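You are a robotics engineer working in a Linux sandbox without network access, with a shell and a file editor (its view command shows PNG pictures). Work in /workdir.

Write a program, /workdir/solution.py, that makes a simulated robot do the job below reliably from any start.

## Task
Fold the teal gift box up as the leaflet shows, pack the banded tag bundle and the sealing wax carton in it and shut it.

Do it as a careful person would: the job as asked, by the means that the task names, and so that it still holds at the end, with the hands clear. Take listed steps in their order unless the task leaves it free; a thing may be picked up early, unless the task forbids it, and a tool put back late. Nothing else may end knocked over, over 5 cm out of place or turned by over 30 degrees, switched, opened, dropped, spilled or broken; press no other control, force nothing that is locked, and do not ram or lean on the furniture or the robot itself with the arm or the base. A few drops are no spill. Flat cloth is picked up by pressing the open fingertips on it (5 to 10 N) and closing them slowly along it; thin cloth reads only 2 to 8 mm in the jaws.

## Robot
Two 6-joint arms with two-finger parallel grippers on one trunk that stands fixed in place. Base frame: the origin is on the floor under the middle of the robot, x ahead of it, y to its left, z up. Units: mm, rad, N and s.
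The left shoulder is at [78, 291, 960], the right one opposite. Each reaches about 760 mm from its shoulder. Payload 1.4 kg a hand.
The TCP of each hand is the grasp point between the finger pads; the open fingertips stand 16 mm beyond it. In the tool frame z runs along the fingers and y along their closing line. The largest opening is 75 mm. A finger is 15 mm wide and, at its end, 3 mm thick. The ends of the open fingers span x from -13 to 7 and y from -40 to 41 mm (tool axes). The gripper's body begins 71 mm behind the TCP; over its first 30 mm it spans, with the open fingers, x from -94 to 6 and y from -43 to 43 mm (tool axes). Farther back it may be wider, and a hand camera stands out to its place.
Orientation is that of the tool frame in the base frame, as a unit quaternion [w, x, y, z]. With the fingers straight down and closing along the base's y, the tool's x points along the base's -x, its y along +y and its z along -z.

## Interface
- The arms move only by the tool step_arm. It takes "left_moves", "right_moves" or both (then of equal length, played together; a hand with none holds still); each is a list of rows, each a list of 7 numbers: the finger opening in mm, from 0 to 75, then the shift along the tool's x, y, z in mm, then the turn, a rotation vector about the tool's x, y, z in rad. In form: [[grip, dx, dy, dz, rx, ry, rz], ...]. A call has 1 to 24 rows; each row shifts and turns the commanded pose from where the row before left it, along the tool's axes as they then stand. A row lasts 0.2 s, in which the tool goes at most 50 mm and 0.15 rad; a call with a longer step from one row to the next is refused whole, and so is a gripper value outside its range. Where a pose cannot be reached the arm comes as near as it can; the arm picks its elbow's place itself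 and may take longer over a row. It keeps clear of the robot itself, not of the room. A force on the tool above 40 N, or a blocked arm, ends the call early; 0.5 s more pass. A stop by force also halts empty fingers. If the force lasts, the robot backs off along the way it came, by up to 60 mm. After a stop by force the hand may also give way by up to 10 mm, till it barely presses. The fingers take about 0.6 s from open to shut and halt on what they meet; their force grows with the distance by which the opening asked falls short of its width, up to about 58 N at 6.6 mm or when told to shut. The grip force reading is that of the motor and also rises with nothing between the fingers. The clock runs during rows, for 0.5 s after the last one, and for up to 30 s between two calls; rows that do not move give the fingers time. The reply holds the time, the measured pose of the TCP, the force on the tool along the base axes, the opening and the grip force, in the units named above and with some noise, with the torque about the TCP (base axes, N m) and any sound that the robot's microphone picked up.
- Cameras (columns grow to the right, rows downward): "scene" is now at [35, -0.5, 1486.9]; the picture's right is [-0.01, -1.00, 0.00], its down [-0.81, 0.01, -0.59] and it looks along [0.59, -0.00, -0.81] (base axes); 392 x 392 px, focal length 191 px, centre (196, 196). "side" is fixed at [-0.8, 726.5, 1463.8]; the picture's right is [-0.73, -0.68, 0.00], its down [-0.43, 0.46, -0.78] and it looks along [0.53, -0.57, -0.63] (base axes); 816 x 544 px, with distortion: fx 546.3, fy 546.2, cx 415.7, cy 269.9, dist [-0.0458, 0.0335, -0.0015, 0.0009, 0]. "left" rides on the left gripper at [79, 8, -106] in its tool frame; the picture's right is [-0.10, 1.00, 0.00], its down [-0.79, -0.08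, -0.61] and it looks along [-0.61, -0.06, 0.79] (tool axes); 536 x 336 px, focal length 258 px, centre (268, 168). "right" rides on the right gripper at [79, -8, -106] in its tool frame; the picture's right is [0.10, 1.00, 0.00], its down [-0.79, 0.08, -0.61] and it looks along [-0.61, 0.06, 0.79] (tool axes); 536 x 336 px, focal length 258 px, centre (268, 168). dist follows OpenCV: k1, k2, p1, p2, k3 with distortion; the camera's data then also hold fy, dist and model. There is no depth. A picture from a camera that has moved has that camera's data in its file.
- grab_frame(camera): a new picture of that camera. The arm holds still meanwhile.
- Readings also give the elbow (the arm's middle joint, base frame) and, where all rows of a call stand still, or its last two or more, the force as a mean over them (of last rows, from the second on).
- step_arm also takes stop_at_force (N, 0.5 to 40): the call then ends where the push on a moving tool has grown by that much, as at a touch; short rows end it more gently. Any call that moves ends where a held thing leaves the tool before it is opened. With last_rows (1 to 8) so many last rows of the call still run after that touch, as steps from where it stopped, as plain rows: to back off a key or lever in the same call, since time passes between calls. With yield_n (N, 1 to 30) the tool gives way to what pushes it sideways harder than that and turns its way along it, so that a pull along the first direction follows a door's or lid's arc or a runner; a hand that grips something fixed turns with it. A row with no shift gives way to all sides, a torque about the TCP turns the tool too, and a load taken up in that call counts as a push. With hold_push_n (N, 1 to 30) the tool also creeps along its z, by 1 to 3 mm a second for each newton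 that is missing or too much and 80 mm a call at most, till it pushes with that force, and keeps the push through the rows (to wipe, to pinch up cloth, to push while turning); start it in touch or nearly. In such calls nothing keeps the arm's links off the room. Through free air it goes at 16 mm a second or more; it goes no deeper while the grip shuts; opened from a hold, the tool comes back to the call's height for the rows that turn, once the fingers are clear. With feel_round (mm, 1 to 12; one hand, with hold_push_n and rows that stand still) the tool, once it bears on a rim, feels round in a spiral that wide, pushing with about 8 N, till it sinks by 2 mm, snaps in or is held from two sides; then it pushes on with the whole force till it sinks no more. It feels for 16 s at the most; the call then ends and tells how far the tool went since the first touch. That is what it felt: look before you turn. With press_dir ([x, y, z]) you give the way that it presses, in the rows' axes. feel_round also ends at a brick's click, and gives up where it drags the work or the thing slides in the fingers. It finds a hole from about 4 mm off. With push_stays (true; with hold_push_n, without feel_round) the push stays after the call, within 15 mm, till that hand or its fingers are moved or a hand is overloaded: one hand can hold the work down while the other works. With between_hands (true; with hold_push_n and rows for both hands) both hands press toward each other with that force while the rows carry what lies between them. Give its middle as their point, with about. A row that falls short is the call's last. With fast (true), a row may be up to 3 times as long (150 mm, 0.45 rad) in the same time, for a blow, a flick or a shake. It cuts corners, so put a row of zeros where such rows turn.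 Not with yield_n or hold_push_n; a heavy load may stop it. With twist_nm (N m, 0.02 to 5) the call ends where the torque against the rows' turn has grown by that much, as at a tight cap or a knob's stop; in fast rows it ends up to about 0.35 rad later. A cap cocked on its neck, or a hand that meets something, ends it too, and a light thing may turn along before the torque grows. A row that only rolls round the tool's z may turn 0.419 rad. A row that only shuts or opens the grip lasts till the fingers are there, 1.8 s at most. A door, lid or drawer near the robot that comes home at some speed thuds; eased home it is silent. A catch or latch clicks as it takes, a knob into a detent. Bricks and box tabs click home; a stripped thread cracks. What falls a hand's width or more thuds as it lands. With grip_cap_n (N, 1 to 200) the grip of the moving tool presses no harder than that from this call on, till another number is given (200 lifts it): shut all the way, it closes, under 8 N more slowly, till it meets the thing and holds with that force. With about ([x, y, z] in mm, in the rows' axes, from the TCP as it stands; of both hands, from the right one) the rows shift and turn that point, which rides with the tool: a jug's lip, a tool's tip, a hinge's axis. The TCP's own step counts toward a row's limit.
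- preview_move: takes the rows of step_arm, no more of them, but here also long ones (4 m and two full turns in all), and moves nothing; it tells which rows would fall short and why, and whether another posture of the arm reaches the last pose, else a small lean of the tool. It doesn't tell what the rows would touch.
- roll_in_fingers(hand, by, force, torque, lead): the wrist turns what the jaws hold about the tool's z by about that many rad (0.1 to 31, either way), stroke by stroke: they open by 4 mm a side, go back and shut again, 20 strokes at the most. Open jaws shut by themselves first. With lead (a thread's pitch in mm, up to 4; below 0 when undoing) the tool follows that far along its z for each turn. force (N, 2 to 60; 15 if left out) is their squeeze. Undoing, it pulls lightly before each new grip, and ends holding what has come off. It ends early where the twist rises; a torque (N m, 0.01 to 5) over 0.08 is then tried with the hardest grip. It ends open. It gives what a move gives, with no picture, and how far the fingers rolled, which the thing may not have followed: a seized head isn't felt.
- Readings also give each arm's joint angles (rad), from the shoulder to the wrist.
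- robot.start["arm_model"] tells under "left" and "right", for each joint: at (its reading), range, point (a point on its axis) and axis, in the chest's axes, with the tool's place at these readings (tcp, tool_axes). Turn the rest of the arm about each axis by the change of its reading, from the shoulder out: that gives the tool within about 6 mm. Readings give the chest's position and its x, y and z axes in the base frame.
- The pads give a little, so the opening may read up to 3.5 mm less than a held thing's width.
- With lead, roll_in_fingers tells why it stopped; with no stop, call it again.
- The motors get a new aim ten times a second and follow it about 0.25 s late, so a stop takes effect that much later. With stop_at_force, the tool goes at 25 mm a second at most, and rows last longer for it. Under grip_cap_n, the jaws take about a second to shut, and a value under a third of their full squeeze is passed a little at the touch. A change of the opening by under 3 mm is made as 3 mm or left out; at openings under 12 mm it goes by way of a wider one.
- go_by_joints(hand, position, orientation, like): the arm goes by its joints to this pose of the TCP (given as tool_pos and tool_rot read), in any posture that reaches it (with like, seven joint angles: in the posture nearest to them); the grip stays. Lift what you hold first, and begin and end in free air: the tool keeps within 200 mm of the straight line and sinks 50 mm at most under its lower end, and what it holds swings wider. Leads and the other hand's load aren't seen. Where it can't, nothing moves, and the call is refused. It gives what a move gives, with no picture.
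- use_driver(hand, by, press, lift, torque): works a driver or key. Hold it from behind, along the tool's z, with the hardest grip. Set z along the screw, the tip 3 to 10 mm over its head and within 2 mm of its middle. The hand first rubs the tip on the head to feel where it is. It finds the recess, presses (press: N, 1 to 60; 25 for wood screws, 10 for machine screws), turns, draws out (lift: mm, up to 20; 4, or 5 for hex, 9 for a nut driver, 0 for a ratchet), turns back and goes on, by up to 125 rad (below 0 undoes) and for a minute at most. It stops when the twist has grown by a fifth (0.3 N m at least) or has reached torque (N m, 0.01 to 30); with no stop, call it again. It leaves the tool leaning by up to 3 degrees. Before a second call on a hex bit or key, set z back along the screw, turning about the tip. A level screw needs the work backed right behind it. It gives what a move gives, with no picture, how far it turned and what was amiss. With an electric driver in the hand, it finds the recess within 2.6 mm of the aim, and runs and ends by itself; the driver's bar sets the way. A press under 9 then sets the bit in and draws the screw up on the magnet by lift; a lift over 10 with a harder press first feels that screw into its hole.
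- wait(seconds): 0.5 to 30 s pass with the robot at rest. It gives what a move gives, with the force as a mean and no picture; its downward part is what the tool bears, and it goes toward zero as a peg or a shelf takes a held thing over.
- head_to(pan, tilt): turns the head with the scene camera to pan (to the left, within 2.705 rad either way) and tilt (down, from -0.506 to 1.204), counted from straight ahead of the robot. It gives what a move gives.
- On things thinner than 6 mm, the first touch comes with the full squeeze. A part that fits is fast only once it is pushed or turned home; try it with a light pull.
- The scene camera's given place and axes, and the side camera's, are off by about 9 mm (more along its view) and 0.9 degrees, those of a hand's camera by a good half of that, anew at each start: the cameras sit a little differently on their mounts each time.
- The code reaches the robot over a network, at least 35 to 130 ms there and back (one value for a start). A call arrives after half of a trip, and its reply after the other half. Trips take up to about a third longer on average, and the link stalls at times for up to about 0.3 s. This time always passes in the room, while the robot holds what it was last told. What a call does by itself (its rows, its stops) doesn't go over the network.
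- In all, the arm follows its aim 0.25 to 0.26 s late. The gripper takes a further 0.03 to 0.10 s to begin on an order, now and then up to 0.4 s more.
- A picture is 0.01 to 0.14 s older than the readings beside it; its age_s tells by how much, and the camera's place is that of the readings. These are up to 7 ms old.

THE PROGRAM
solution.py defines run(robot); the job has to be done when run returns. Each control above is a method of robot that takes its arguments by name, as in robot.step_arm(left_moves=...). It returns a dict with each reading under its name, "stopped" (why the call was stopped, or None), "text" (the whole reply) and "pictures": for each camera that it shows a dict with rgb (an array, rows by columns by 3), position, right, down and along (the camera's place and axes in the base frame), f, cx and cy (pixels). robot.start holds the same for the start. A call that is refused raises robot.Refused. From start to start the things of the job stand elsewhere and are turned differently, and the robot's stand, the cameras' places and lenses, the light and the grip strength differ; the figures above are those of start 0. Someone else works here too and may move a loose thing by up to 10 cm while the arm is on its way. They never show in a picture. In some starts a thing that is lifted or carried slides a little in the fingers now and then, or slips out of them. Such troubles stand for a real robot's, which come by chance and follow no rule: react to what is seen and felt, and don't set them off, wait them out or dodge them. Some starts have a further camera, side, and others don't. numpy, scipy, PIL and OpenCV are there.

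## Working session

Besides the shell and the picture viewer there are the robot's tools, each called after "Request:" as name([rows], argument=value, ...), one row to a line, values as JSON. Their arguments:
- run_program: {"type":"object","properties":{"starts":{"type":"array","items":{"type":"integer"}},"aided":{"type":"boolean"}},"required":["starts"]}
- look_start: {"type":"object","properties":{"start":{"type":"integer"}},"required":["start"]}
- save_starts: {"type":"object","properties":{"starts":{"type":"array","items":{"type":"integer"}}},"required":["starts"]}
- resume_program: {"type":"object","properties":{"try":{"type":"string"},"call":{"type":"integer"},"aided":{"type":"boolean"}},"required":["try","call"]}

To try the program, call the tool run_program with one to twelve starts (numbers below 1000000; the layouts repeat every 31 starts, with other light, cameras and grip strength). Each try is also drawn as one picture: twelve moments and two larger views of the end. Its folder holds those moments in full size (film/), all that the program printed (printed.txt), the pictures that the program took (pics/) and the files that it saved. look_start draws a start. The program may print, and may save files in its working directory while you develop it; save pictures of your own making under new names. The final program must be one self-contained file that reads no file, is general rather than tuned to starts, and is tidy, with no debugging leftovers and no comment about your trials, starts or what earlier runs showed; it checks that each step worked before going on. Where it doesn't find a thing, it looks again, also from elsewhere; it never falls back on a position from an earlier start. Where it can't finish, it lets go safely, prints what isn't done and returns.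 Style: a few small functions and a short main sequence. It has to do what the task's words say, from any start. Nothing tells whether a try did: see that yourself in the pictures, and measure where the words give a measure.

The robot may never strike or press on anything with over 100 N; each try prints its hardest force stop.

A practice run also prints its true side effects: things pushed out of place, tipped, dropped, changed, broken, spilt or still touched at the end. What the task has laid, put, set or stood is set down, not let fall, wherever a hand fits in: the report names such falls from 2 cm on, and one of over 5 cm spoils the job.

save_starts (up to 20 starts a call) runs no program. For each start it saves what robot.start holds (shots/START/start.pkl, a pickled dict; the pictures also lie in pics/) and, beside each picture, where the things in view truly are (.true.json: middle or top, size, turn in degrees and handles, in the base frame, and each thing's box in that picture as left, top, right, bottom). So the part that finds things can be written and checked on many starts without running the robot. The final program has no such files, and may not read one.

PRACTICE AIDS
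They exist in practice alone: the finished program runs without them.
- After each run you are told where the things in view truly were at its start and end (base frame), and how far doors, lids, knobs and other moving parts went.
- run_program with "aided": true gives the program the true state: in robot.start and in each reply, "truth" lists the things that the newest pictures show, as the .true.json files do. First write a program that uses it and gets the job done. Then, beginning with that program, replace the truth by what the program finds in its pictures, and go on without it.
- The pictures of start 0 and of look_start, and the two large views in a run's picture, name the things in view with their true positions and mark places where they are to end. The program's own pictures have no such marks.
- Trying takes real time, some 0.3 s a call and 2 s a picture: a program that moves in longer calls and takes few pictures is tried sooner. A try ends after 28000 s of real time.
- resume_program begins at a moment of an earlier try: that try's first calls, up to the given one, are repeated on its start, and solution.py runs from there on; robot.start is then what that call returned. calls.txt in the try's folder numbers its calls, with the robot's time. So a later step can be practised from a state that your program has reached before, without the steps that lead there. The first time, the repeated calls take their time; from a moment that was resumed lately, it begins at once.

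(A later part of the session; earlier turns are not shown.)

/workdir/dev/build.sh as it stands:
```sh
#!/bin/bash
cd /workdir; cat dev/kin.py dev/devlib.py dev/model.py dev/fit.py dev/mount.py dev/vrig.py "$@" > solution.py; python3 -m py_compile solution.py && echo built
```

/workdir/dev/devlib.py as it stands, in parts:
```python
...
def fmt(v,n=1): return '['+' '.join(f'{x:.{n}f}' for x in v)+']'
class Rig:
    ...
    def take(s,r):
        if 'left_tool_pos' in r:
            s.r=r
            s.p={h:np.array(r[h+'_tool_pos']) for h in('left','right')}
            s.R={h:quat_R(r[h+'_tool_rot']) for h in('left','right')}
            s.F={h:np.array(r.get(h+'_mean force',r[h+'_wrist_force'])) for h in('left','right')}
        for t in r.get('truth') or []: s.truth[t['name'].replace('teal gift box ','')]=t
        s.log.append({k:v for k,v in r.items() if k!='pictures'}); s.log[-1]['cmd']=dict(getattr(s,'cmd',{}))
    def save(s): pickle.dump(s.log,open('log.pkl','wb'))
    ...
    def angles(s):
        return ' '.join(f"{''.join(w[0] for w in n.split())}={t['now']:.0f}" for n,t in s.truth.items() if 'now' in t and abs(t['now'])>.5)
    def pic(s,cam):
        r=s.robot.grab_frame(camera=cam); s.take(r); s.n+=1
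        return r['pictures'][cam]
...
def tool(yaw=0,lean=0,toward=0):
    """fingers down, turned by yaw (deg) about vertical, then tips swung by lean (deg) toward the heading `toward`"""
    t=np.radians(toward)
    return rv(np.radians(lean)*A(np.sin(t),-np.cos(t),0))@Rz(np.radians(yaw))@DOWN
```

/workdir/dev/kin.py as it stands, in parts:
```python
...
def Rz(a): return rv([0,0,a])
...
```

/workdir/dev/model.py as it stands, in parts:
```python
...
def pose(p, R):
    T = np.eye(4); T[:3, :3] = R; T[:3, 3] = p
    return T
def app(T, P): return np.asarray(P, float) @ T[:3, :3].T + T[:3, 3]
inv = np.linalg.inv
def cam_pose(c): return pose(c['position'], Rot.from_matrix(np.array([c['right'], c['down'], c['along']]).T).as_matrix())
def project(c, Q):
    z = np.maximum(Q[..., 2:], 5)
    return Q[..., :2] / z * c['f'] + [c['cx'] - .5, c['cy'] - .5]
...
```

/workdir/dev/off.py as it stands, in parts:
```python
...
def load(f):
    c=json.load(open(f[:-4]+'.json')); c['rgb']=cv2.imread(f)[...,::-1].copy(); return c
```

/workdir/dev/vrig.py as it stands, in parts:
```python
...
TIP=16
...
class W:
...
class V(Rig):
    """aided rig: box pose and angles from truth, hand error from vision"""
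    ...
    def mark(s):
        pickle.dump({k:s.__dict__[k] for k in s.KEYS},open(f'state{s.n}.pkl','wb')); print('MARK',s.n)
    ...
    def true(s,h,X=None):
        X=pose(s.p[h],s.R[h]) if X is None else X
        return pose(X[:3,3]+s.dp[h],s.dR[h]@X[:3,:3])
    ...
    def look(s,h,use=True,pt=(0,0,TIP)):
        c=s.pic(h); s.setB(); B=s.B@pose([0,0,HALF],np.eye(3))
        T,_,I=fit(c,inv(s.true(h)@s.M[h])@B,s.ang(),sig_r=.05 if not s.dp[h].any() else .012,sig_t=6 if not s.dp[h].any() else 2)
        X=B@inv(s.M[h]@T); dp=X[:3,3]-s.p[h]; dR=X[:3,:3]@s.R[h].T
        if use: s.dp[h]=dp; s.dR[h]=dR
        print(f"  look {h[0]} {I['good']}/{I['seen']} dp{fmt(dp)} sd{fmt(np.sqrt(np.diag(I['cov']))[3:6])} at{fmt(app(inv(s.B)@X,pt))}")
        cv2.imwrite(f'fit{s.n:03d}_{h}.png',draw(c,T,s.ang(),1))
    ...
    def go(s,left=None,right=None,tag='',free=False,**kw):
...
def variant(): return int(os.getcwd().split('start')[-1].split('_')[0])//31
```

```bash
cd /workdir/dev; cat fit.py mount.py e6.py off.py body.py sheet.py
```

```text
from scipy.ndimage import map_coordinates
def tealness(rgb):
    r, g, b = cv2.split(cv2.GaussianBlur(rgb.astype(np.float32), (0, 0), .6))
    return (np.minimum(g, 1.15 * b) - r) / (g + 25)
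def _edge_samples(step=5):
    out = {}
    for n, (_, _, _, poly) in PANELS.items():
        poly = np.array(poly, float); pts = []
        for a, b in zip(poly, np.roll(poly, -1, 0)):
            L = np.linalg.norm(b - a); k = int(round(L / step))
            pts += [[*(a + (b - a) * (i + .5) / k), *((b - a) / L)] for i in range(k)]
        out[n] = np.array(pts)
    return out
SAMPLES = _edge_samples()
def lineage(n): return [] if n == 'base' else [n] + lineage(PANELS[n][0])
def outline(c, T, ang):
    """sample points of the silhouette: camera-frame points, picture normals, panel names"""
    H, W = c['rgb'].shape[:2]; mask = np.zeros((H, W), np.uint8); X, N, names = [], [], []
    for n, F in frames(ang).items():
        M = T @ F; side = np.sign(-M[:3, 3] @ M[:3, 2]); s = SAMPLES[n]; poly = np.array(PANELS[n][3], float)
        for z in (-HALF, HALF):
            Q = app(M, np.c_[np.r_[poly, s[:, :2]], np.full(len(poly) + len(s), z)]); Q = Q[Q[:, 2] > 15]
            if len(Q) > 2: cv2.fillConvexPoly(mask, cv2.convexHull(np.round(project(c, Q) * 16).astype(np.int32)), 1, 8, 4)
        Q = app(M, np.c_[s[:, :2], np.full(len(s), side * HALF)])
        t = project(c, Q + s[:, 2:] @ M[:3, :2].T) - project(c, Q)
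        X.append(Q); N.append(side * np.c_[-t[:, 1], t[:, 0]] / (np.linalg.norm(t, axis=1)[:, None] + 1e-9)); names += [n] * len(s)
    X, N, names = np.vstack(X), np.vstack(N), np.array(names); x = project(c, X)
    ok = (X[:, 2] > 20) & (x > 2).all(1) & (x < [W - 3, H - 3]).all(1)
    o = np.clip(np.round(x + N * (1.5 + 3 * c['f'] / np.maximum(X[:, 2:], 20))), 0, [W - 1, H - 1]).astype(int)
    o2 = np.clip(np.round(x + N * (2.5 + 6 * c['f'] / np.maximum(X[:, 2:], 20))), 0, [W - 1, H - 1]).astype(int)
    ok &= (mask[o[:, 1], o[:, 0]] == 0) & (mask[o2[:, 1], o2[:, 0]] == 0)
    return X[ok], N[ok], names[ok]
def edge_offsets(c, x, N, reach):
    """how far along each normal the teal ends against a bright ground (nan where it doesn't)"""
    if 'teal' not in c: c['teal'] = tealness(c['rgb']); c['lum'] = c['rgb'].max(2).astype(np.float32)
    s = np.arange(-reach - 4, reach + 4.1, .5); P = x[:, None] + s[None, :, None] * N[:, None]
    t = map_coordinates(c['teal'], [P[..., 1], P[..., 0]], order=1, cval=np.nan)
    L = map_coordinates(c['lum'], [P[..., 1], P[..., 0]], order=1, cval=0)
    inner, outer = t[:, 2:-13], t[:, 15:]; lvl = inner * .4
    a, b = t[:, 7:-8], t[:, 8:-7]
    hit = (inner > .15) & (a >= lvl) & (b < lvl) & (outer < .02) & (L[:, 15:] > .75 * L[:, 2:-13])
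    d = np.where(hit, s[7:-8] + .5 * (a - lvl) / np.where(hit, a - b, 1), np.inf)
    d = d[np.arange(len(d)), np.abs(d).argmin(1)]
    return np.where(np.isfinite(d), d, np.nan)
def fit(c, T0, ang0, free=(), about=(0, 0, 145), sig_r=.07, sig_t=15, sig_a=15, reaches=(50, 40, 30, 20, 14, 10, 7, 5, 4, 3, 3)):
    T, ang, about = T0.copy(), dict(ang0), np.array(about, float); tot = np.zeros(6 + len(free))
    prior = 1 / np.r_[[sig_r] * 3, [sig_t] * 3, [np.radians(sig_a)] * len(free)] ** 2
    for reach in reaches:
        X, N, names = outline(c, T, ang); d = edge_offsets(c, project(c, X), N, reach); ok = np.isfinite(d)
        seen = len(X); X, N, names, d = X[ok], N[ok], names[ok], d[ok]
        G = np.c_[N, -(N * X[:, :2]).sum(1) / X[:, 2]] * c['f'] / X[:, 2:]
        J = [np.cross(X - about, G), G]; F = frames(ang)
        for n in free:
            M = T @ F[n]; p = app(M, [*PANELS[n][1], 0]); a = M[:3, :2] @ PANELS[n][2]
            J.append(((np.cross(a, X - p) * G).sum(1) * [n in lineage(m) for m in names])[:, None])
        J = np.hstack(J); step = np.zeros(len(tot)); sc = max(reach / 4, .7)
        for _ in range(4):
            w = 1 / (1 + ((d - J @ step) / sc) ** 2) / (2 * sc) ** 2
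            Hs = J.T @ (J * w[:, None]) + np.diag(prior); step = np.linalg.solve(Hs, J.T @ (w * d) - prior * tot)
        tot += step; R = rv(step[:3]); T = pose(about - R @ about + step[3:6], R) @ T
        for n, a in zip(free, step[6:]): ang[n] = ang.get(n, 0) + np.degrees(a)
    res = d - J @ step
    return T, ang, dict(n=len(d), seen=seen, good=int((abs(res) < 1).sum()), rms=float(np.sqrt(np.mean(np.minimum(res ** 2, 4)))) if len(d) else 9, cov=inv(Hs), res=res, X=X, names=names, N=N)
MOUNT = {h: pose([79.3, 7.3 * s, -106.2], Rot.from_matrix([[-.098 * s, -.788, -.608], [.995, -.077 * s, -.06 * s], [0, -.611, .792]]).as_matrix())
         for h, s in (('left', 1), ('right', -1))}
FINGER = np.array([(7.4, 56.8, -42.5), (7.4, 51.9, -30.5), (7.4, 46.7, -18.5), (7.4, 43.4, -6.5), (7.4, 41.6, 5.5), (7.4, 40, 13.5), (7.4, 37.5, 13.5),
                   (-3.5, 37.5, 13.5), (-11.2, 37.5, 5.5), (-20.4, 37.5, -6.5), (-28, 37.5, -18.5), (-35.9, 37.5, -30.5), (-44.5, 37.5, -42.5)])
def fit_mount(c, h):
    P, Tn = [], []
    for sg in (-1, 1):
        for a, b in zip(FINGER[:-1] * [1, sg, 1], FINGER[1:] * [1, sg, 1]):
            n = max(2, int(np.linalg.norm(b - a) / 2.5))
            P += [a + (b - a) * (i + .5) / n for i in range(n)]; Tn += [(b - a) * sg / np.linalg.norm(b - a)] * n
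    P, Tn = np.array(P), np.array(Tn)
    G = cv2.GaussianBlur(c['rgb'][..., 1].astype(np.float32), (0, 0), .7); T = inv(MOUNT[h]); tot = np.zeros(6)
    prior = 1 / np.r_[[.008] * 3, [5] * 3] ** 2
    for reach in (24, 20, 14, 10, 7, 5, 3, 3):
        X = app(T, P); x = project(c, X); t = project(c, app(T, P + Tn)) - x; N = np.c_[-t[:, 1], t[:, 0]] / np.linalg.norm(t, axis=1)[:, None]
        s = np.arange(-reach - 1, reach + 1.1, .25); Q = x[:, None] + s[None, :, None] * N[:, None]
        g = map_coordinates(G, [Q[..., 1], Q[..., 0]], order=1, mode='nearest'); e = g[:, 8:] - g[:, :-8]; rel = e / (g[:, :-8] + 30)
        k = rel.argmax(1); near = abs(np.arange(e.shape[1]) - k[:, None]) <= 8
        w = np.maximum(e * near - .5 * (e * near).max(1)[:, None], 0) + 1e-9; d = (w * s[4:-4]).sum(1) / w.sum(1); ok = rel.max(1) > .2
        Gm = np.c_[N, -(N * X[:, :2]).sum(1) / X[:, 2]] * c['f'] / X[:, 2:]; J = np.hstack([np.cross(X, Gm), Gm]); step = np.zeros(6); sc = max(reach / 4, .6)
        for _ in range(4):
            w = ok / (1 + ((d - J @ step) / sc) ** 2) / (2 * sc) ** 2; step = np.linalg.solve(J.T @ (J * w[:, None]) + np.diag(prior), J.T @ (w * d) - prior * tot)
        tot += step; T = pose(step[3:], rv(step[:3])) @ T
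    return inv(T), float(np.mean(ok & (abs(d - J @ step) < 1)))
def run(robot):
    g=V(robot); t=time.time()
    try: main(g)
    finally: g.save(); print('real',time.time()-t)
def main(g):
    lean,f=[(10,5),(20,5),(30,7)][variant()]
    RH=tool(70,30,70); RL=tool(-90,lean,0); pad=(0,-37.5,TIP); v=10; H=(70,-25); z0=3*np.sin(np.radians(lean))
    g.go(W((-160,v+60,100),RL,75,pad),W((*H,100),RH,75),free=True,tag=None)
    g.look(L);g.look(R_)
    g.go(W((-153,v,20),RL,75,pad),W((*H,20),RH,75),free=True,tag=None)
    g.look(L,pt=pad)
    g.go(W((-149,v,5),RL,75,pad),W((*H,8),RH,75),free=True,tag=None)
    g.go(W((-148,v,z0-1.5),RL,75,pad,step=5),W((*H,3),RH,75,F=(0,0,-15),step=10))
    g.mark()
    g.go(W((-132,v,z0-1.5),RL,75,pad,step=4))
    def arc(a,f=f):
        a=np.radians(a); return W((-94-51*np.cos(a),v,51*np.sin(a)+z0),RL,75,pad,F=(f*np.cos(a),0,-f*np.sin(a)),step=3)
    for a in(0,3,8,15,25): g.go([arc(a)],tag=f'a{a}')
    g.go([arc(35,2)]); g.look(L,False,pad)
    g.mark()
    pad=(0,-20,TIP)
    for u in(-110,-130,-96,-130,-80,-125,-65,-120):
        g.go(W((u,v,28),RL,40,pad,step=10),tag=f'u{u}')
    g.pic('side');g.look(L,False,pad)
    g.take(g.robot.wait(seconds=3)); print(g.angles())
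import sys,json,glob,pickle,os
for f in('kin','devlib','model','fit','mount','vrig','body'): exec(open(f'/workdir/dev/{f}.py').read())
def load(f):
    c=json.load(open(f[:-4]+'.json')); c['rgb']=cv2.imread(f)[...,::-1].copy(); return c
def hand_spheres(g):
    S=[]
    for sg in(-1,1):
        for z,x0,t in((14,-6,3),(8,-11,4),(0,-18,5),(-10,-25,7),(-22,-33,10),(-35,-42,16),(-48,-52,20),(-62,-60,20)):
            r=t/2+.5
            for x in np.linspace(x0+r,7.5-r,max(2,int((7-x0)/max(t,6))+1)): S.append((x,sg*(g/2+t/2),z,r))
    S+=[(x,y,-86,17) for x in(-79,-56,-33,-10) for y in(-28,0,28)]
    S+=[(-44,0,z,33) for z in(-115,-140,-166)]+[(x,0,-115,9) for x in range(0,80,15)]+[(88,0,-117,22)]
    return np.array(S,float)
def arm_spheres(h,T,g):
    q,m=ik(h,T[:3,3],T[:3,:3]); P,_,_=chain(h,q); S=hand_spheres(g)
    out=[np.c_[app(T,S[:,:3]),S[:,3]]]
    s=1 if h=='left' else -1; Rf=Rz(-s*q[0])@Ry(q[1]+q[2]); Rw=Rf@Ry(q[3]); e2=P[1]+Rf@[-60,0,30]
    out.append([[*(P[0]+(P[1]-P[0])*t),38] for t in np.linspace(0,1,7)]+[[*(e2+(P[2]-e2)*t),36] for t in np.linspace(0,1,7)]+[[*P[2],42],[*(P[3]+Rw@[-40,0,0]),36]])
    return np.vstack(out),m
def gap(a,b): return (np.linalg.norm(a[:,None,:3]-b[None,:,:3],axis=2)-a[:,None,3]-b[None,:,3]).min()
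def wpose(B,P,R,pt=(0,0,16)): return B@pose(A(*P)-R@A(*pt),R)
#!/usr/bin/env python3
"""sheet.py out cols scale files..."""
import sys,cv2,numpy as np,os
out,cols,sc=sys.argv[1],int(sys.argv[2]),float(sys.argv[3])
ims=[]
for f in sys.argv[4:]:
    im=cv2.imread(f); k=sc*536/im.shape[1]
    im=cv2.resize(im,None,fx=k,fy=k,interpolation=cv2.INTER_CUBIC if k>1 else cv2.INTER_AREA)
    cv2.putText(im,os.path.basename(f)[:-4],(3,14),0,.5,(0,0,255),1); ims.append(im)
H=max(i.shape[0] for i in ims);W=max(i.shape[1] for i in ims)
ims=[np.pad(i,((0,H-i.shape[0]),(0,W-i.shape[1]),(0,0))) for i in ims]
while len(ims)%cols: ims.append(ims[0]*0)
cv2.imwrite('/workdir/v/'+out+'.png',np.vstack([np.hstack(ims[i:i+cols]) for i in range(0,len(ims),cols)]))
```

View /workdir/start0/pics/000_side.png

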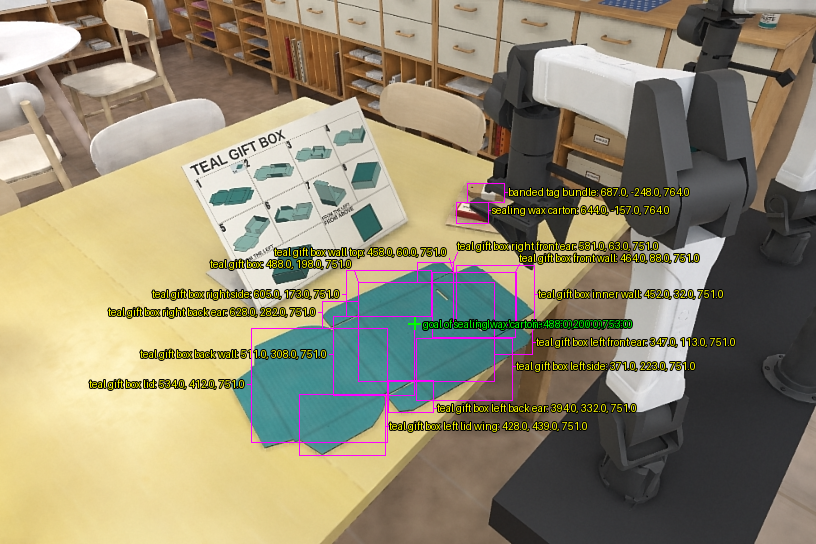

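```bash
cd /workdir; cat runs/010_start29/printed.txt | cut -c1-200; ls v; python3 -c "
import json
d=json.load(open('shots/29/pics/000_scene.true.json')) if False else None
"; ls shots/29 shots/29/pics; cat shots/29/pics/*scene.true.json | head -c 5000
```

```text
  look l 133/185 dp[-4.7 2.1 -3.2] sd[0.8 1.7 2.1] at[-129.3 71.4 103.5]
  look r 158/178 dp[1.2 5.0 2.1] sd[0.9 0.8 1.2] at[70.4 -20.8 104.0]
  look l 67/140 dp[-2.8 4.0 -4.3] sd[0.5 1.1 1.6] at[-149.9 10.6 18.9]
7 8s  l at[-148.3 11.6 0.7] e[-0.3 1.6 1.7] F[-1 1 4] g75 
7 8s  r at[67.9 -27.6 3.4] e[-2.1 -2.6 0.4] F[-7 -1 18] g75 
MARK 7
8 9s  l at[-143.2 12.7 0.2] e[-11.2 2.7 1.2] F[-4 3 2] g75 
9 11s a0 l at[-141.9 12.3 1.2] e[3.1 2.3 0.7] F[-3 -1 -1] g75 
10 12s a3 l at[-141.9 12.3 1.5] e[3.0 2.3 -1.7] F[-1 -2 -2] g75 
11 13s a8 l at[-141.8 12.5 3.6] e[2.7 2.5 -4.0] F[-4 1 -3] g75 ls=3
12 14s a15 l at[-141.2 12.5 7.2] e[2.1 2.5 -6.5] F[-3 0 -4] g75 ls=6
13 15s a25 l at[-116.6 4.8 20.8] e[23.6 -5.2 -1.3] F[1 0 -1] g75 ls=1
   SHORT left ['row 2 (row 2: the arm would meet the other arm; short by 4.0 mm and 0.017 rad)']
14 16s  l at[-116.8 4.8 22.3] e[18.9 -5.2 -7.4] F[-2 3 -1] g75 ls=1
  look l 66/163 dp[-3.7 3.8 -4.9] sd[0.6 1.1 1.4] at[-117.8 4.0 21.7]
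MARK 15
   SHORT left ['row 1 (row 1: the arm would meet the other arm; short by 8.0 mm and 0.052 rad)']
16 18s u-110 l at[-99.7 4.1 27.2] e[10.3 -5.9 -0.8] F[-1 0 -1] g40 ls=1
17 19s u-130 l at[-125.9 8.9 32.0] e[4.1 -1.1 4.0] F[2 -1 -1] g40 ls=1
   SHORT left ['row 3 (row 3: the arm would meet the other arm; short by 8.0 mm and 0.0 rad)']
18 20s u-96 l at[-109.5 7.7 33.8] e[-13.5 -2.3 5.8] F[-2 3 0] g40 ls=1
19 22s u-130 l at[-131.8 10.9 28.1] e[-1.8 0.9 0.1] F[-2 5 2] g40 ls=1
   SHORT left ['row 2 (row 2: the arm would meet the other arm; short by 4.0 mm and 0.0 rad)']
20 23s u-80 l at[-114.8 11.2 27.9] e[-34.8 1.2 -0.1] F[-2 3 1] g40 ls=1
21 24s u-125 l at[-124.6 8.6 25.7] e[0.4 -1.4 -2.3] F[2 -3 -1] g40 ls=1
   SHORT left ['row 2 (row 2: the arm would meet the other arm; short by 9.0 mm and 0.0 rad)']
22 25s u-65 l at[-112.6 7.3 30.1] e[-47.6 -2.7 2.1] F[-2 2 0] g40 ls=1
23 26s u-120 l at[-121.7 11.2 24.1] e[-1.7 1.2 -3.9] F[2 -3 -2] g40 ls=1
  look l 49/145 dp[-3.2 4.6 -4.6] sd[0.5 1.3 1.6] at[-122.0 11.9 23.8]
ls=1
real 128.9477927684784
a.png
avg.npy
b.png
blank.png
cal.pkl
leaf.png
scenes0.png
scenes1.png
shots/29:
pics
start.pkl

shots/29/pics:
000_left.json
000_left.png
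000_left.true.json
000_right.json
000_right.png
000_right.true.json
000_scene.json
000_scene.png
000_scene.true.json
000_side.json
000_side.png
000_side.true.json
{"time_s": 0.0, "things": [{"name": "teal gift box", "centre": [431.0, 63.0, 751.0], "size": [188.0, 173.0, 3.0], "yaw": 7.0, "tilt": 0, "foot_top_z": [750.0, 753.0], "box": [138, 170, 181, 212]}, {"name": "banded tag bundle", "centre": [380.0, -225.0, 764.0], "size": [90.0, 48.0, 16.0], "yaw": -121.0, "tilt": 0, "foot_top_z": [756.0, 772.0], "box": [206, 178, 224, 190]}, {"name": "teal gift box inside", "top": [430.0, 65.0, 753.0], "size": [161.0, 136.0], "yaw": 7.0}, {"name": "sealing wax carton", "centre": [463.0, -281.0, 764.0], "size": [95.0, 42.0, 16.0], "yaw": -128.0, "tilt": 0, "foot_top_z": [756.0, 772.0], "box": [211, 164, 230, 176]}, {"name": "small order board", "centre": [422.0, -253.0, 753.0], "size": [130.0, 210.0, 6.0], "yaw": -124.0, "tilt": 0, "foot_top_z": [750.0, 756.0], "box": [200, 161, 233, 198]}, {"name": "teal gift box lid flap", "centre": [391.0, 383.0, 751.0], "handles": [[390.0, 397.0, 751.0]], "moves": "turns", "axis": [0.99, 0.12, 0.0], "pivot": [394.0, 362.0, 751.0], "now": 0.0, "shut_open": [90.0, 0.0], "box": [88, 195, 101, 227]}, {"name": "teal gift box left front ear", "centre": [326.0, -63.0, 751.0], "handles": [[339.0, -84.0, 751.0]], "moves": "turns", "axis": [-0.99, -0.12, 0.0], "pivot": [321.0, -34.0, 751.0], "now": -0.0, "shut_open": [90.0, 0.0], "box": [181, 196, 194, 208]}, {"name": "teal gift box inner wall", "centre": [451.0, -105.0, 751.0], "handles": [[453.0, -122.0, 751.0]], "moves": "turns", "axis": [-0.99, -0.12, 0.0], "pivot": [448.0, -80.0, 751.0], "now": 0.0, "shut_open": [90.0, 0.0], "box": [179, 165, 200, 195]}, {"name": "teal gift box wall top", "centre":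 [448.0, -77.0, 751.0], "moves": "turns", "axis": [-0.99, -0.12, 0.0], "pivot": [447.0, -73.0, 751.0], "now": -0.0, "shut_open": [90.0, 0.0], "box": [178, 168, 191, 195]}, {"name": "teal gift box left lid wing", "centre": [295.0, 271.0, 751.0], "handles": [[278.0, 281.0, 751.0]], "moves": "turns", "axis": [-0.12, 0.99, 0.0], "pivot": [315.0, 270.0, 751.0], "now": 0.0, "shut_open": [90.0, 0.0], "box": [103, 215, 135, 234]}, {"name": "teal gift box front wall", "centre": [444.0, -48.0, 751.0], "moves": "turns", "axis": [-0.99, -0.12, 0.0], "pivot": [441.0, -23.0, 751.0], "now": -0.0, "shut_open": [90.0, 0.0], "box": [169, 167, 190, 199]}, {"name": "teal gift box lid", "centre": [404.0, 281.0, 751.0], "moves": "turns", "axis": [0.99, 0.12, 0.0], "pivot": [414.0, 200.0, 751.0], "now": 0.0, "shut_open": [90.0, 0.0], "box": [97, 184, 136, 227]}, {"name": "teal gift box left side", "centre": [312.0, 49.0, 751.0], "moves": "turns", "axis": [-0.12, 0.99, 0.0], "pivot": [337.0, 52.0, 751.0], "now": 0.0, "shut_open": [90.0, 0.0], "box": [148, 200, 184, 221]}, {"name": "teal gift box right lid wing", "centre": [512.0, 298.0, 751.0], "handles": [[526.0, 311.0, 751.0]], "moves": "turns", "axis": [0.12, -0.99, 0.0], "pivot": [493.0, 292.0, 751.0], "now": 0.0, "shut_open": [90.0, 0.0], "box": [98, 181, 127, 194]}, {"name": "teal gift box left back ear", "centre": [298.0, 160.0, 751.0], "handles": [[306.0, 183.0, 751.0]], "moves": "turns", "axis": [0.99, 0.12, 0.0], "pivot": [301.0, 131.0, 751.0], "now": 0.0, "shut_open": [90.0, 0.0], "box": [136, 212, 150, 223]}, {"name": "teal gift box right front ear", "centre": [563.0, -34.0, 751.0], "handles": [[561.0, -57.0, 751.0]], "moves": "turns", "axis": [-0.99, -0.12, 0.0], "pivot": [560.0, -5.0, 751.0], "now": -0.0, "shut_open": [90.0, 0.0],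 "box": [166, 162, 179, 170]}]}
```

View /workdir/v/leaf.png

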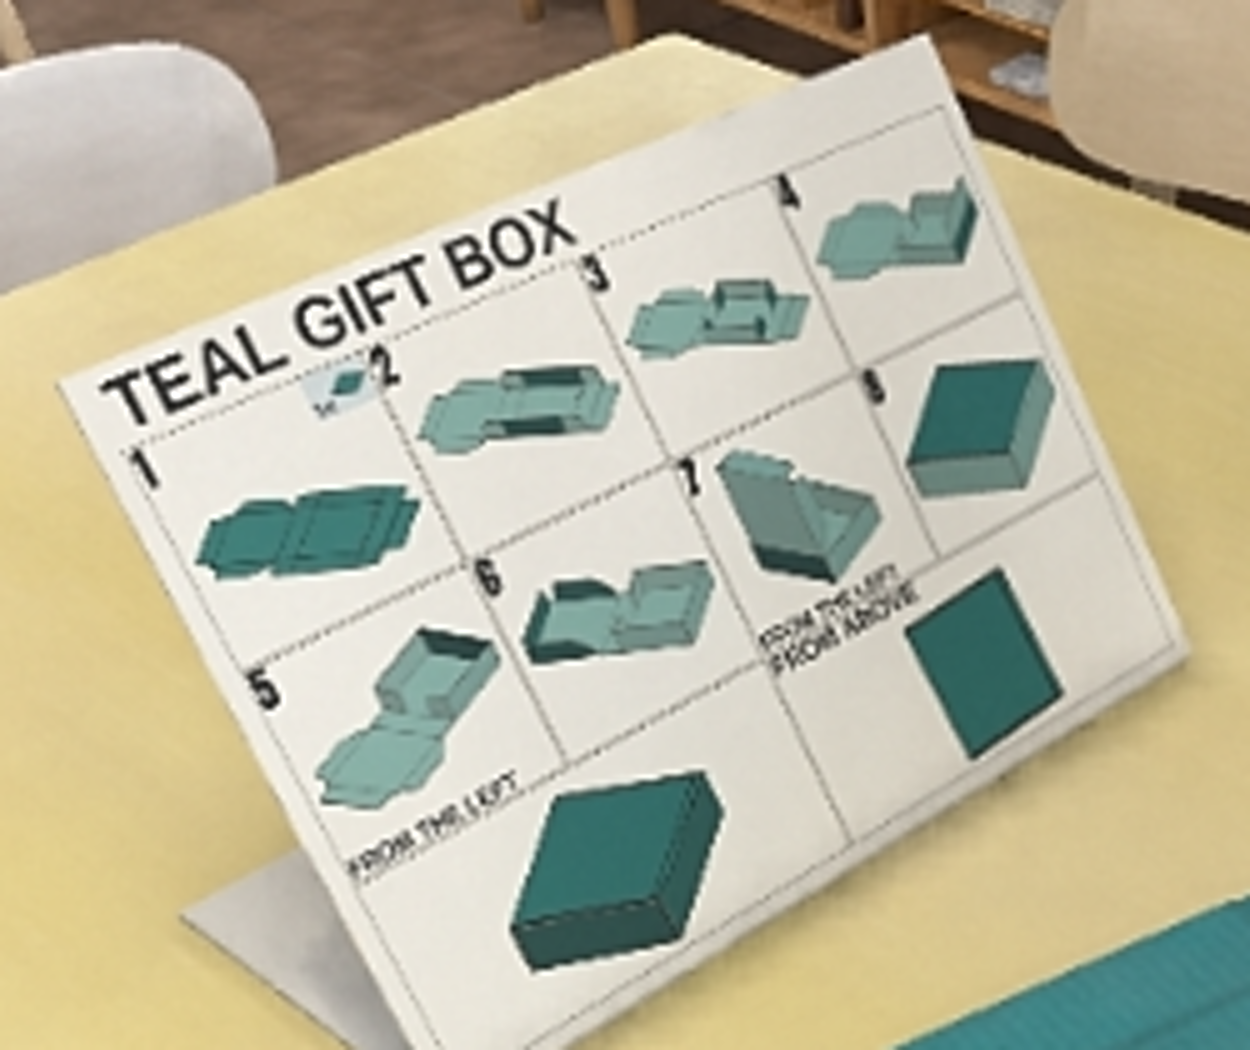

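View /workdir/v/blank.png

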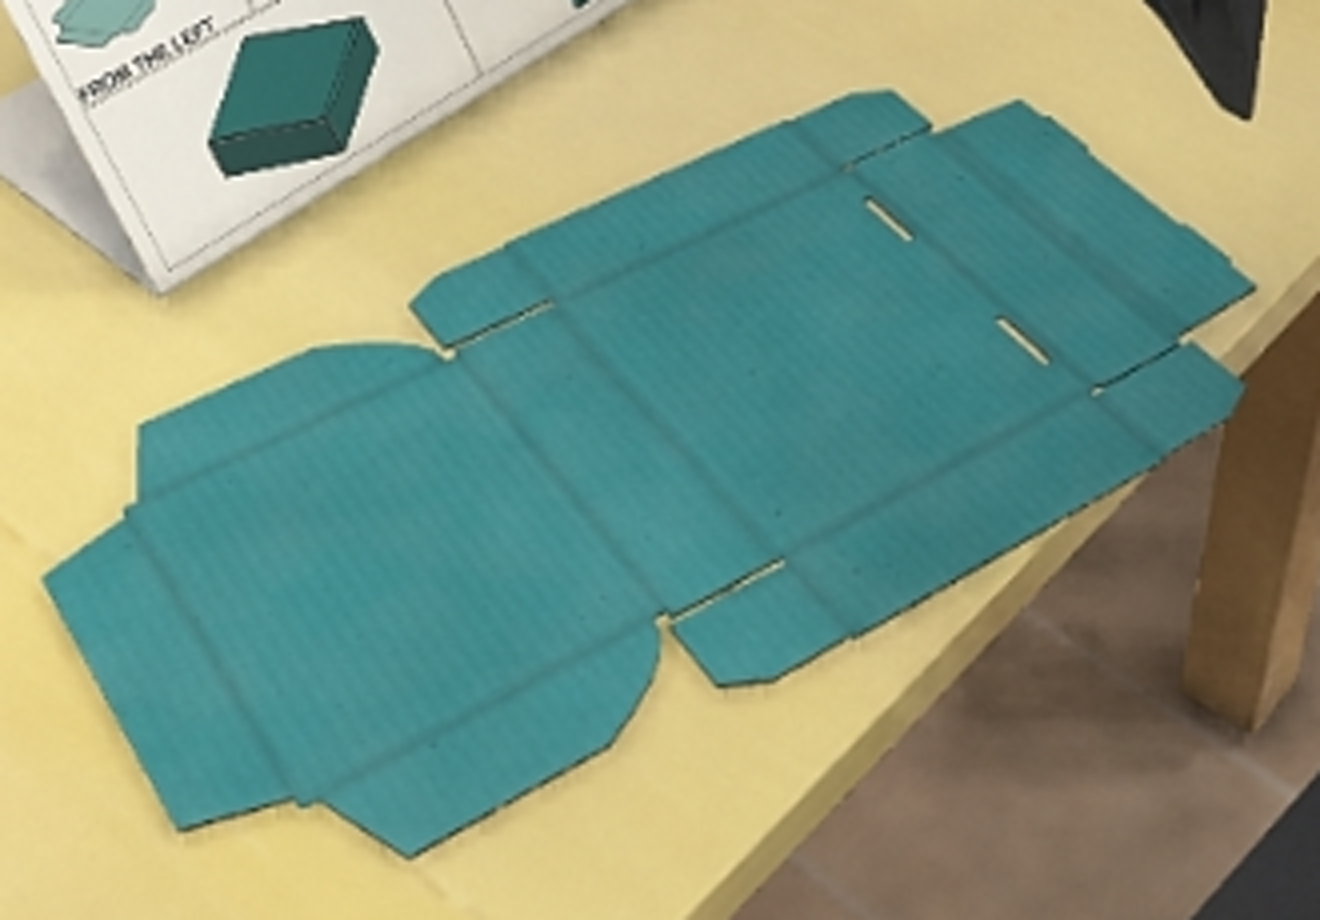

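```bash
cd /workdir/dev; cat > lay.py <<'E'
from off import *
ims=[]
for s in range(31):
    c=load(f'../shots/{s}/pics/000_scene.png'); T={}
    for f in glob.glob(f'../shots/{s}/pics/*.true.json'):
        for t in json.load(open(f))['things']: T[t['name']]=t
    k=4.; ys,xs=np.meshgrid(np.arange(750,-550,-k),np.arange(1050,50,-k)); P=np.dstack([xs,ys,xs*0+750])
    x=project(c,app(inv(cam_pose(c)),P.reshape(-1,3))).reshape(*xs.shape,2).astype(np.float32)
    im=cv2.remap(c['rgb'][...,::-1].copy(),x[...,0],x[...,1],cv2.INTER_LINEAR)
    px=lambda p:(int((750-p[1])/k),int((1050-p[0])/k))
    for y in(300,-300):
        for r,col in((485,(0,0,255)),(610,(255,0,0))): cv2.circle(im,px((60,y)),int(r/k),col,1)
    b=T['teal gift box']; o=T.get('small order board'); B=pose(b['centre'],Rz(np.radians(b['yaw'])))
    cv2.putText(im,str(s),(3,20),0,.7,(0,0,0),2); ims.append(im)
    print(s,fmt(b['centre'][:2],0),b['yaw'],'board',fmt(o['centre'][:2],0),o['yaw'],'in box frame',fmt(app(inv(B),o['centre'])[:2],0),(o['yaw']-b['yaw'])%180, 'bundle',fmt(T['banded tag bundle']['centre'][:2],0),'wax',fmt(T['sealing wax carton']['centre'][:2],0))
ims.append(ims[0]*0)
cv2.imwrite('../v/lay0.png',np.vstack([np.hstack(ims[i:i+4]) for i in range(0,16,4)]))
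cv2.imwrite('../v/lay1.png',np.vstack([np.hstack(ims[i:i+4]) for i in range(16,32,4)]))
E
python3 lay.py; nproc
```

```text
2Traceback (most recent call last):
  File "/workdir/dev/lay.py", line 15, in <module>
    print(s,fmt(b['centre'][:2],0),b['yaw'],'board',fmt(o['centre'][:2],0),o['yaw'],'in box frame',fmt(app(inv(B),o['centre'])[:2],0),(o['yaw']-b['yaw'])%180, 'bundle',fmt(T['banded tag bundle']['centre'][:2],0),'wax',fmt(T['sealing wax carton']['centre'][:2],0))
                                                        ~^^^^^^^^^^
TypeError: 'NoneType' object is not subscriptable
```

View /workdir/v/lay0.png

```text
The path /workdir/v/lay0.png does not exist. Please provide a valid path.
```

View /workdir/v/lay1.png

```text
The path /workdir/v/lay1.png does not exist. Please provide a valid path.
```

```bash
cd /workdir/dev; sed -i "s/o=T.get('small order board')/o=[t for n,t in T.items() if 'board' in n or 'mat' in n or 'tray' in n]; print([n for n in T if 'teal' not in n and 'wax' not in n and 'tag' not in n],end=' '); o=o[0] if o else b/" lay.py; python3 lay.py | sed "s/\['small order board'\]//"
```

```text
[] 0 [488 198] -12.0 board [488 198] -12.0 in box frame [0 0] 0.0 bundle [687 -248] wax [644 -157]
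[] 1 [469 169] -18.0 board [469 169] -18.0 in box frame [-0 -0] 0.0 bundle [564 -96] wax [494 -167]
[] 2 [399 111] 20.0 board [399 111] 20.0 in box frame [0 -0] 0.0 bundle [461 -191] wax [453 -291]
[] 3 [408 242] 26.0 board [408 242] 26.0 in box frame [0 0] 0.0 bundle [555 -130] wax [495 -210]
[] 4 [383 219] 9.0 board [383 219] 9.0 in box frame [0 0] 0.0 bundle [605 -25] wax [533 -95]
[] 5 [475 209] 36.0 board [475 209] 36.0 in box frame [0 0] 0.0 bundle [375 -126] wax [449 -194]
[] 6 [330 215] -9.0 board [330 215] -9.0 in box frame [0 0] 0.0 bundle [405 -114] wax [348 -197]
[] 7 [462 159] 30.0 board [462 159] 30.0 in box frame [0 -0] 0.0 bundle [579 -235] wax [581 -135]
 8 [465 165] 24.0 board [384 -242] -7.0 in box frame [-240 -339] 149.0 bundle [377 -291] wax [390 -192]
 9 [402 113] 22.0 board [334 -242] -7.0 in box frame [-196 -304] 151.0 bundle [328 -292] wax [341 -193]
 10 [367 62] -22.0 board [525 -254] -14.0 in box frame [265 -234] 8.0 bundle [513 -303] wax [537 -206]
[] 11 [498 227] -1.0 board [498 227] -1.0 in box frame [-0 0] 0.0 bundle [496 -69] wax [464 -164]
[] 12 [427 179] 8.0 board [427 179] 8.0 in box frame [0 -0] 0.0 bundle [447 -126] wax [348 -142]
[] 13 [380 128] 9.0 board [380 128] 9.0 in box frame [0 0] 0.0 bundle [536 -221] wax [531 -121]
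[] 14 [499 108] 5.0 board [499 108] 5.0 in box frame [0 0] 0.0 bundle [751 -150] wax [653 -127]
[] 15 [457 164] -6.0 board [457 164] -6.0 in box frame [0 0] 0.0 bundle [485 -157] wax [547 -234]
[] 16 [499 264] 17.0 board [499 264] 17.0 in box frame [0 0] 0.0 bundle [566 -94] wax [542 3]
[] 17 [442 141] -17.0 board [442 141] -17.0 in box frame [0 0] 0.0 bundle [632 -139] wax [543 -184]
 18 [441 126] -10.0 board [524 -207] -166.0 in box frame [140 -314] 24.0 bundle [511 -158] wax [536 -255]
[] 19 [483 162] 39.0 board [483 162] 39.0 in box frame [-0 0] 0.0 bundle [586 -178] wax [668 -235]
[] 20 [365 286] 32.0 board [365 286] 32.0 in box frame [0 0] 0.0 bundle [547 -63] wax [512 -157]
 21 [504 113] 2.0 board [546 -285] 104.0 in box frame [28 -399] 102.0 bundle [595 -272] wax [498 -297]
[] 22 [418 69] -9.0 board [418 69] -9.0 in box frame [0 0] 0.0 bundle [502 -235] wax [588 -185]
[] 23 [534 102] 20.0 board [534 102] 20.0 in box frame [0 0] 0.0 bundle [604 -312] wax [585 -214]
 24 [392 138] 36.0 board [451 -252] 147.0 in box frame [-182 -350] 111.0 bundle [478 -210] wax [424 -294]
[] 25 [538 129] 25.0 board [538 129] 25.0 in box frame [0 0] 0.0 bundle [557 -242] wax [606 -329]
[] 26 [525 158] 22.0 board [525 158] 22.0 in box frame [-0 0] 0.0 bundle [604 -166] wax [506 -149]
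[] 27 [520 132] 34.0 board [520 132] 34.0 in box frame [0 0] 0.0 bundle [654 -155] wax [554 -168]
 28 [414 118] -26.0 board [515 -252] -46.0 in box frame [253 -288] 160.0 bundle [479 -286] wax [551 -217]
 29 [431 63] 7.0 board [422 -253] -124.0 in box frame [-47 -313] 49.0 bundle [380 -225] wax [463 -281]
[] 30 [395 179] 14.0 board [395 179] 14.0 in box frame [-0 -0] 0.0 bundle [471 -174] wax [536 -98]
```

View /workdir/v/lay0.png

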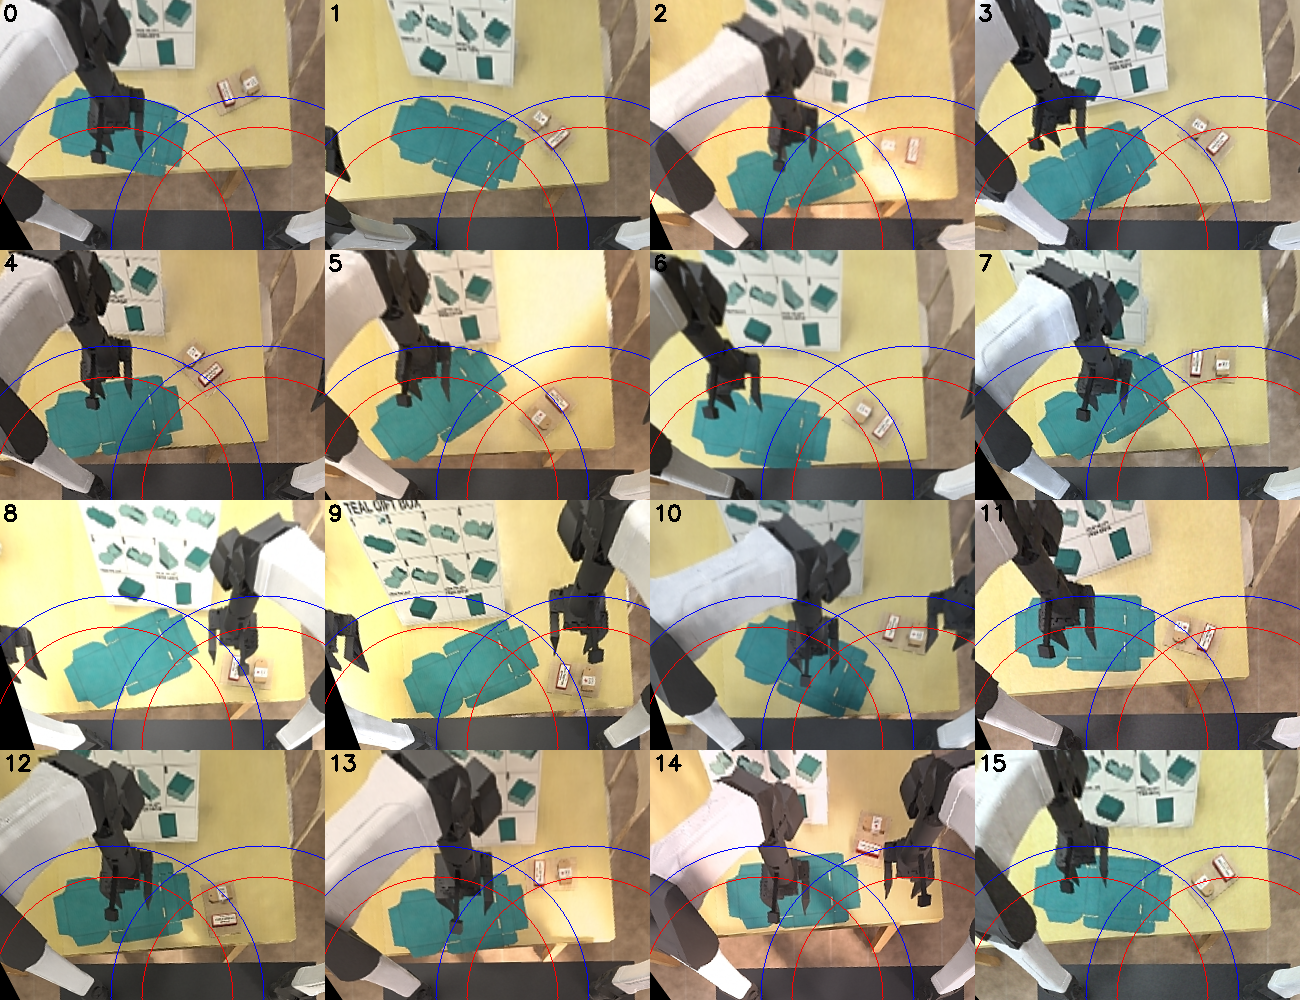

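View /workdir/v/lay1.png

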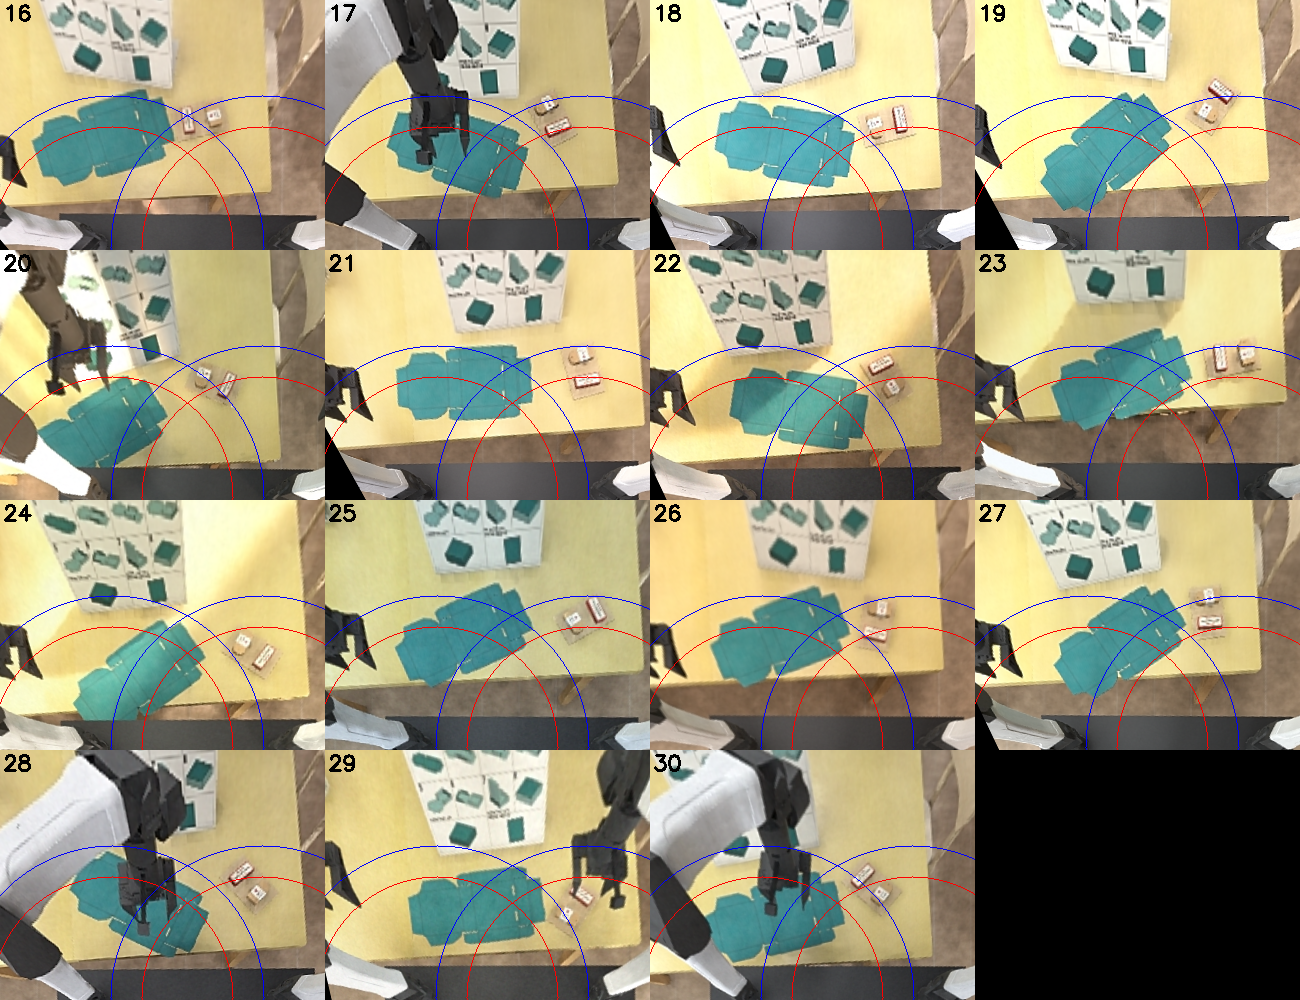

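```bash
cd /workdir/dev; cat > e7.py <<'E'
def run(robot):
    g=V(robot); t=time.time()
    try: main(g)
    finally: g.save(); print('real',time.time()-t)
def main(g):
    cap,P=[(5,12),(8,15),(12,20),(None,15)][variant()]
    v=0; T=lambda phi: tool(-90,phi,0)
    g.go(W((115,v+20,100),T(0),75),free=True,tag=None)
    g.look(L)
    g.go(W((114,v,25),T(0),75),free=True,tag=None)
    g.look(L)
    g.go(W((114,v,8),T(-2),75),free=True,tag=None)
    g.go(W((114,v,1),T(-2),75,F=(0,0,-7),step=5))
    g.mark()
    gr=65
    g.go([W((113,v,1),T(-2),gr,F=(0,0,-7))]*4)
    inner=(0,-gr/2-3,TIP); u=145.2-gr-3
    g.go(W((u,v,2.5),T(-2),gr,inner,F=(0,0,-P)))
    kw={}
    if cap: kw=dict(grip_cap_n=cap); gr=0
    else: gr=61
    g.go([W((u,v,2.5),T(-2),gr,inner,F=(0,0,-P))]*5,**kw)
    for phi in(3,8,15,25,35,45,55):
        r=g.go([W((u,v,2.5),T(phi),gr,inner,F=(0,0,-P))],tag=f'phi{phi}',**kw)
    g.pic('side') if 'side' in g.robot.start['pictures'] else 0
    g.pic(L)
    g.go([W((u,v,2.5),T(55),75,inner,F=(0,0,-P))]*3)
    g.take(g.robot.wait(seconds=3)); print(g.angles())
    g.pic(L)
E
cd ..; dev/build.sh dev/e7.py; sed -i 's/g{r\[h+._gripper_width.\]:.0f}"/g{r[h+"_gripper_width"]:.0f}"/' /dev/null; python3 --version
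```

```text
built
Python 3.13.15sed: couldn't edit /dev/null: not a regular file
```

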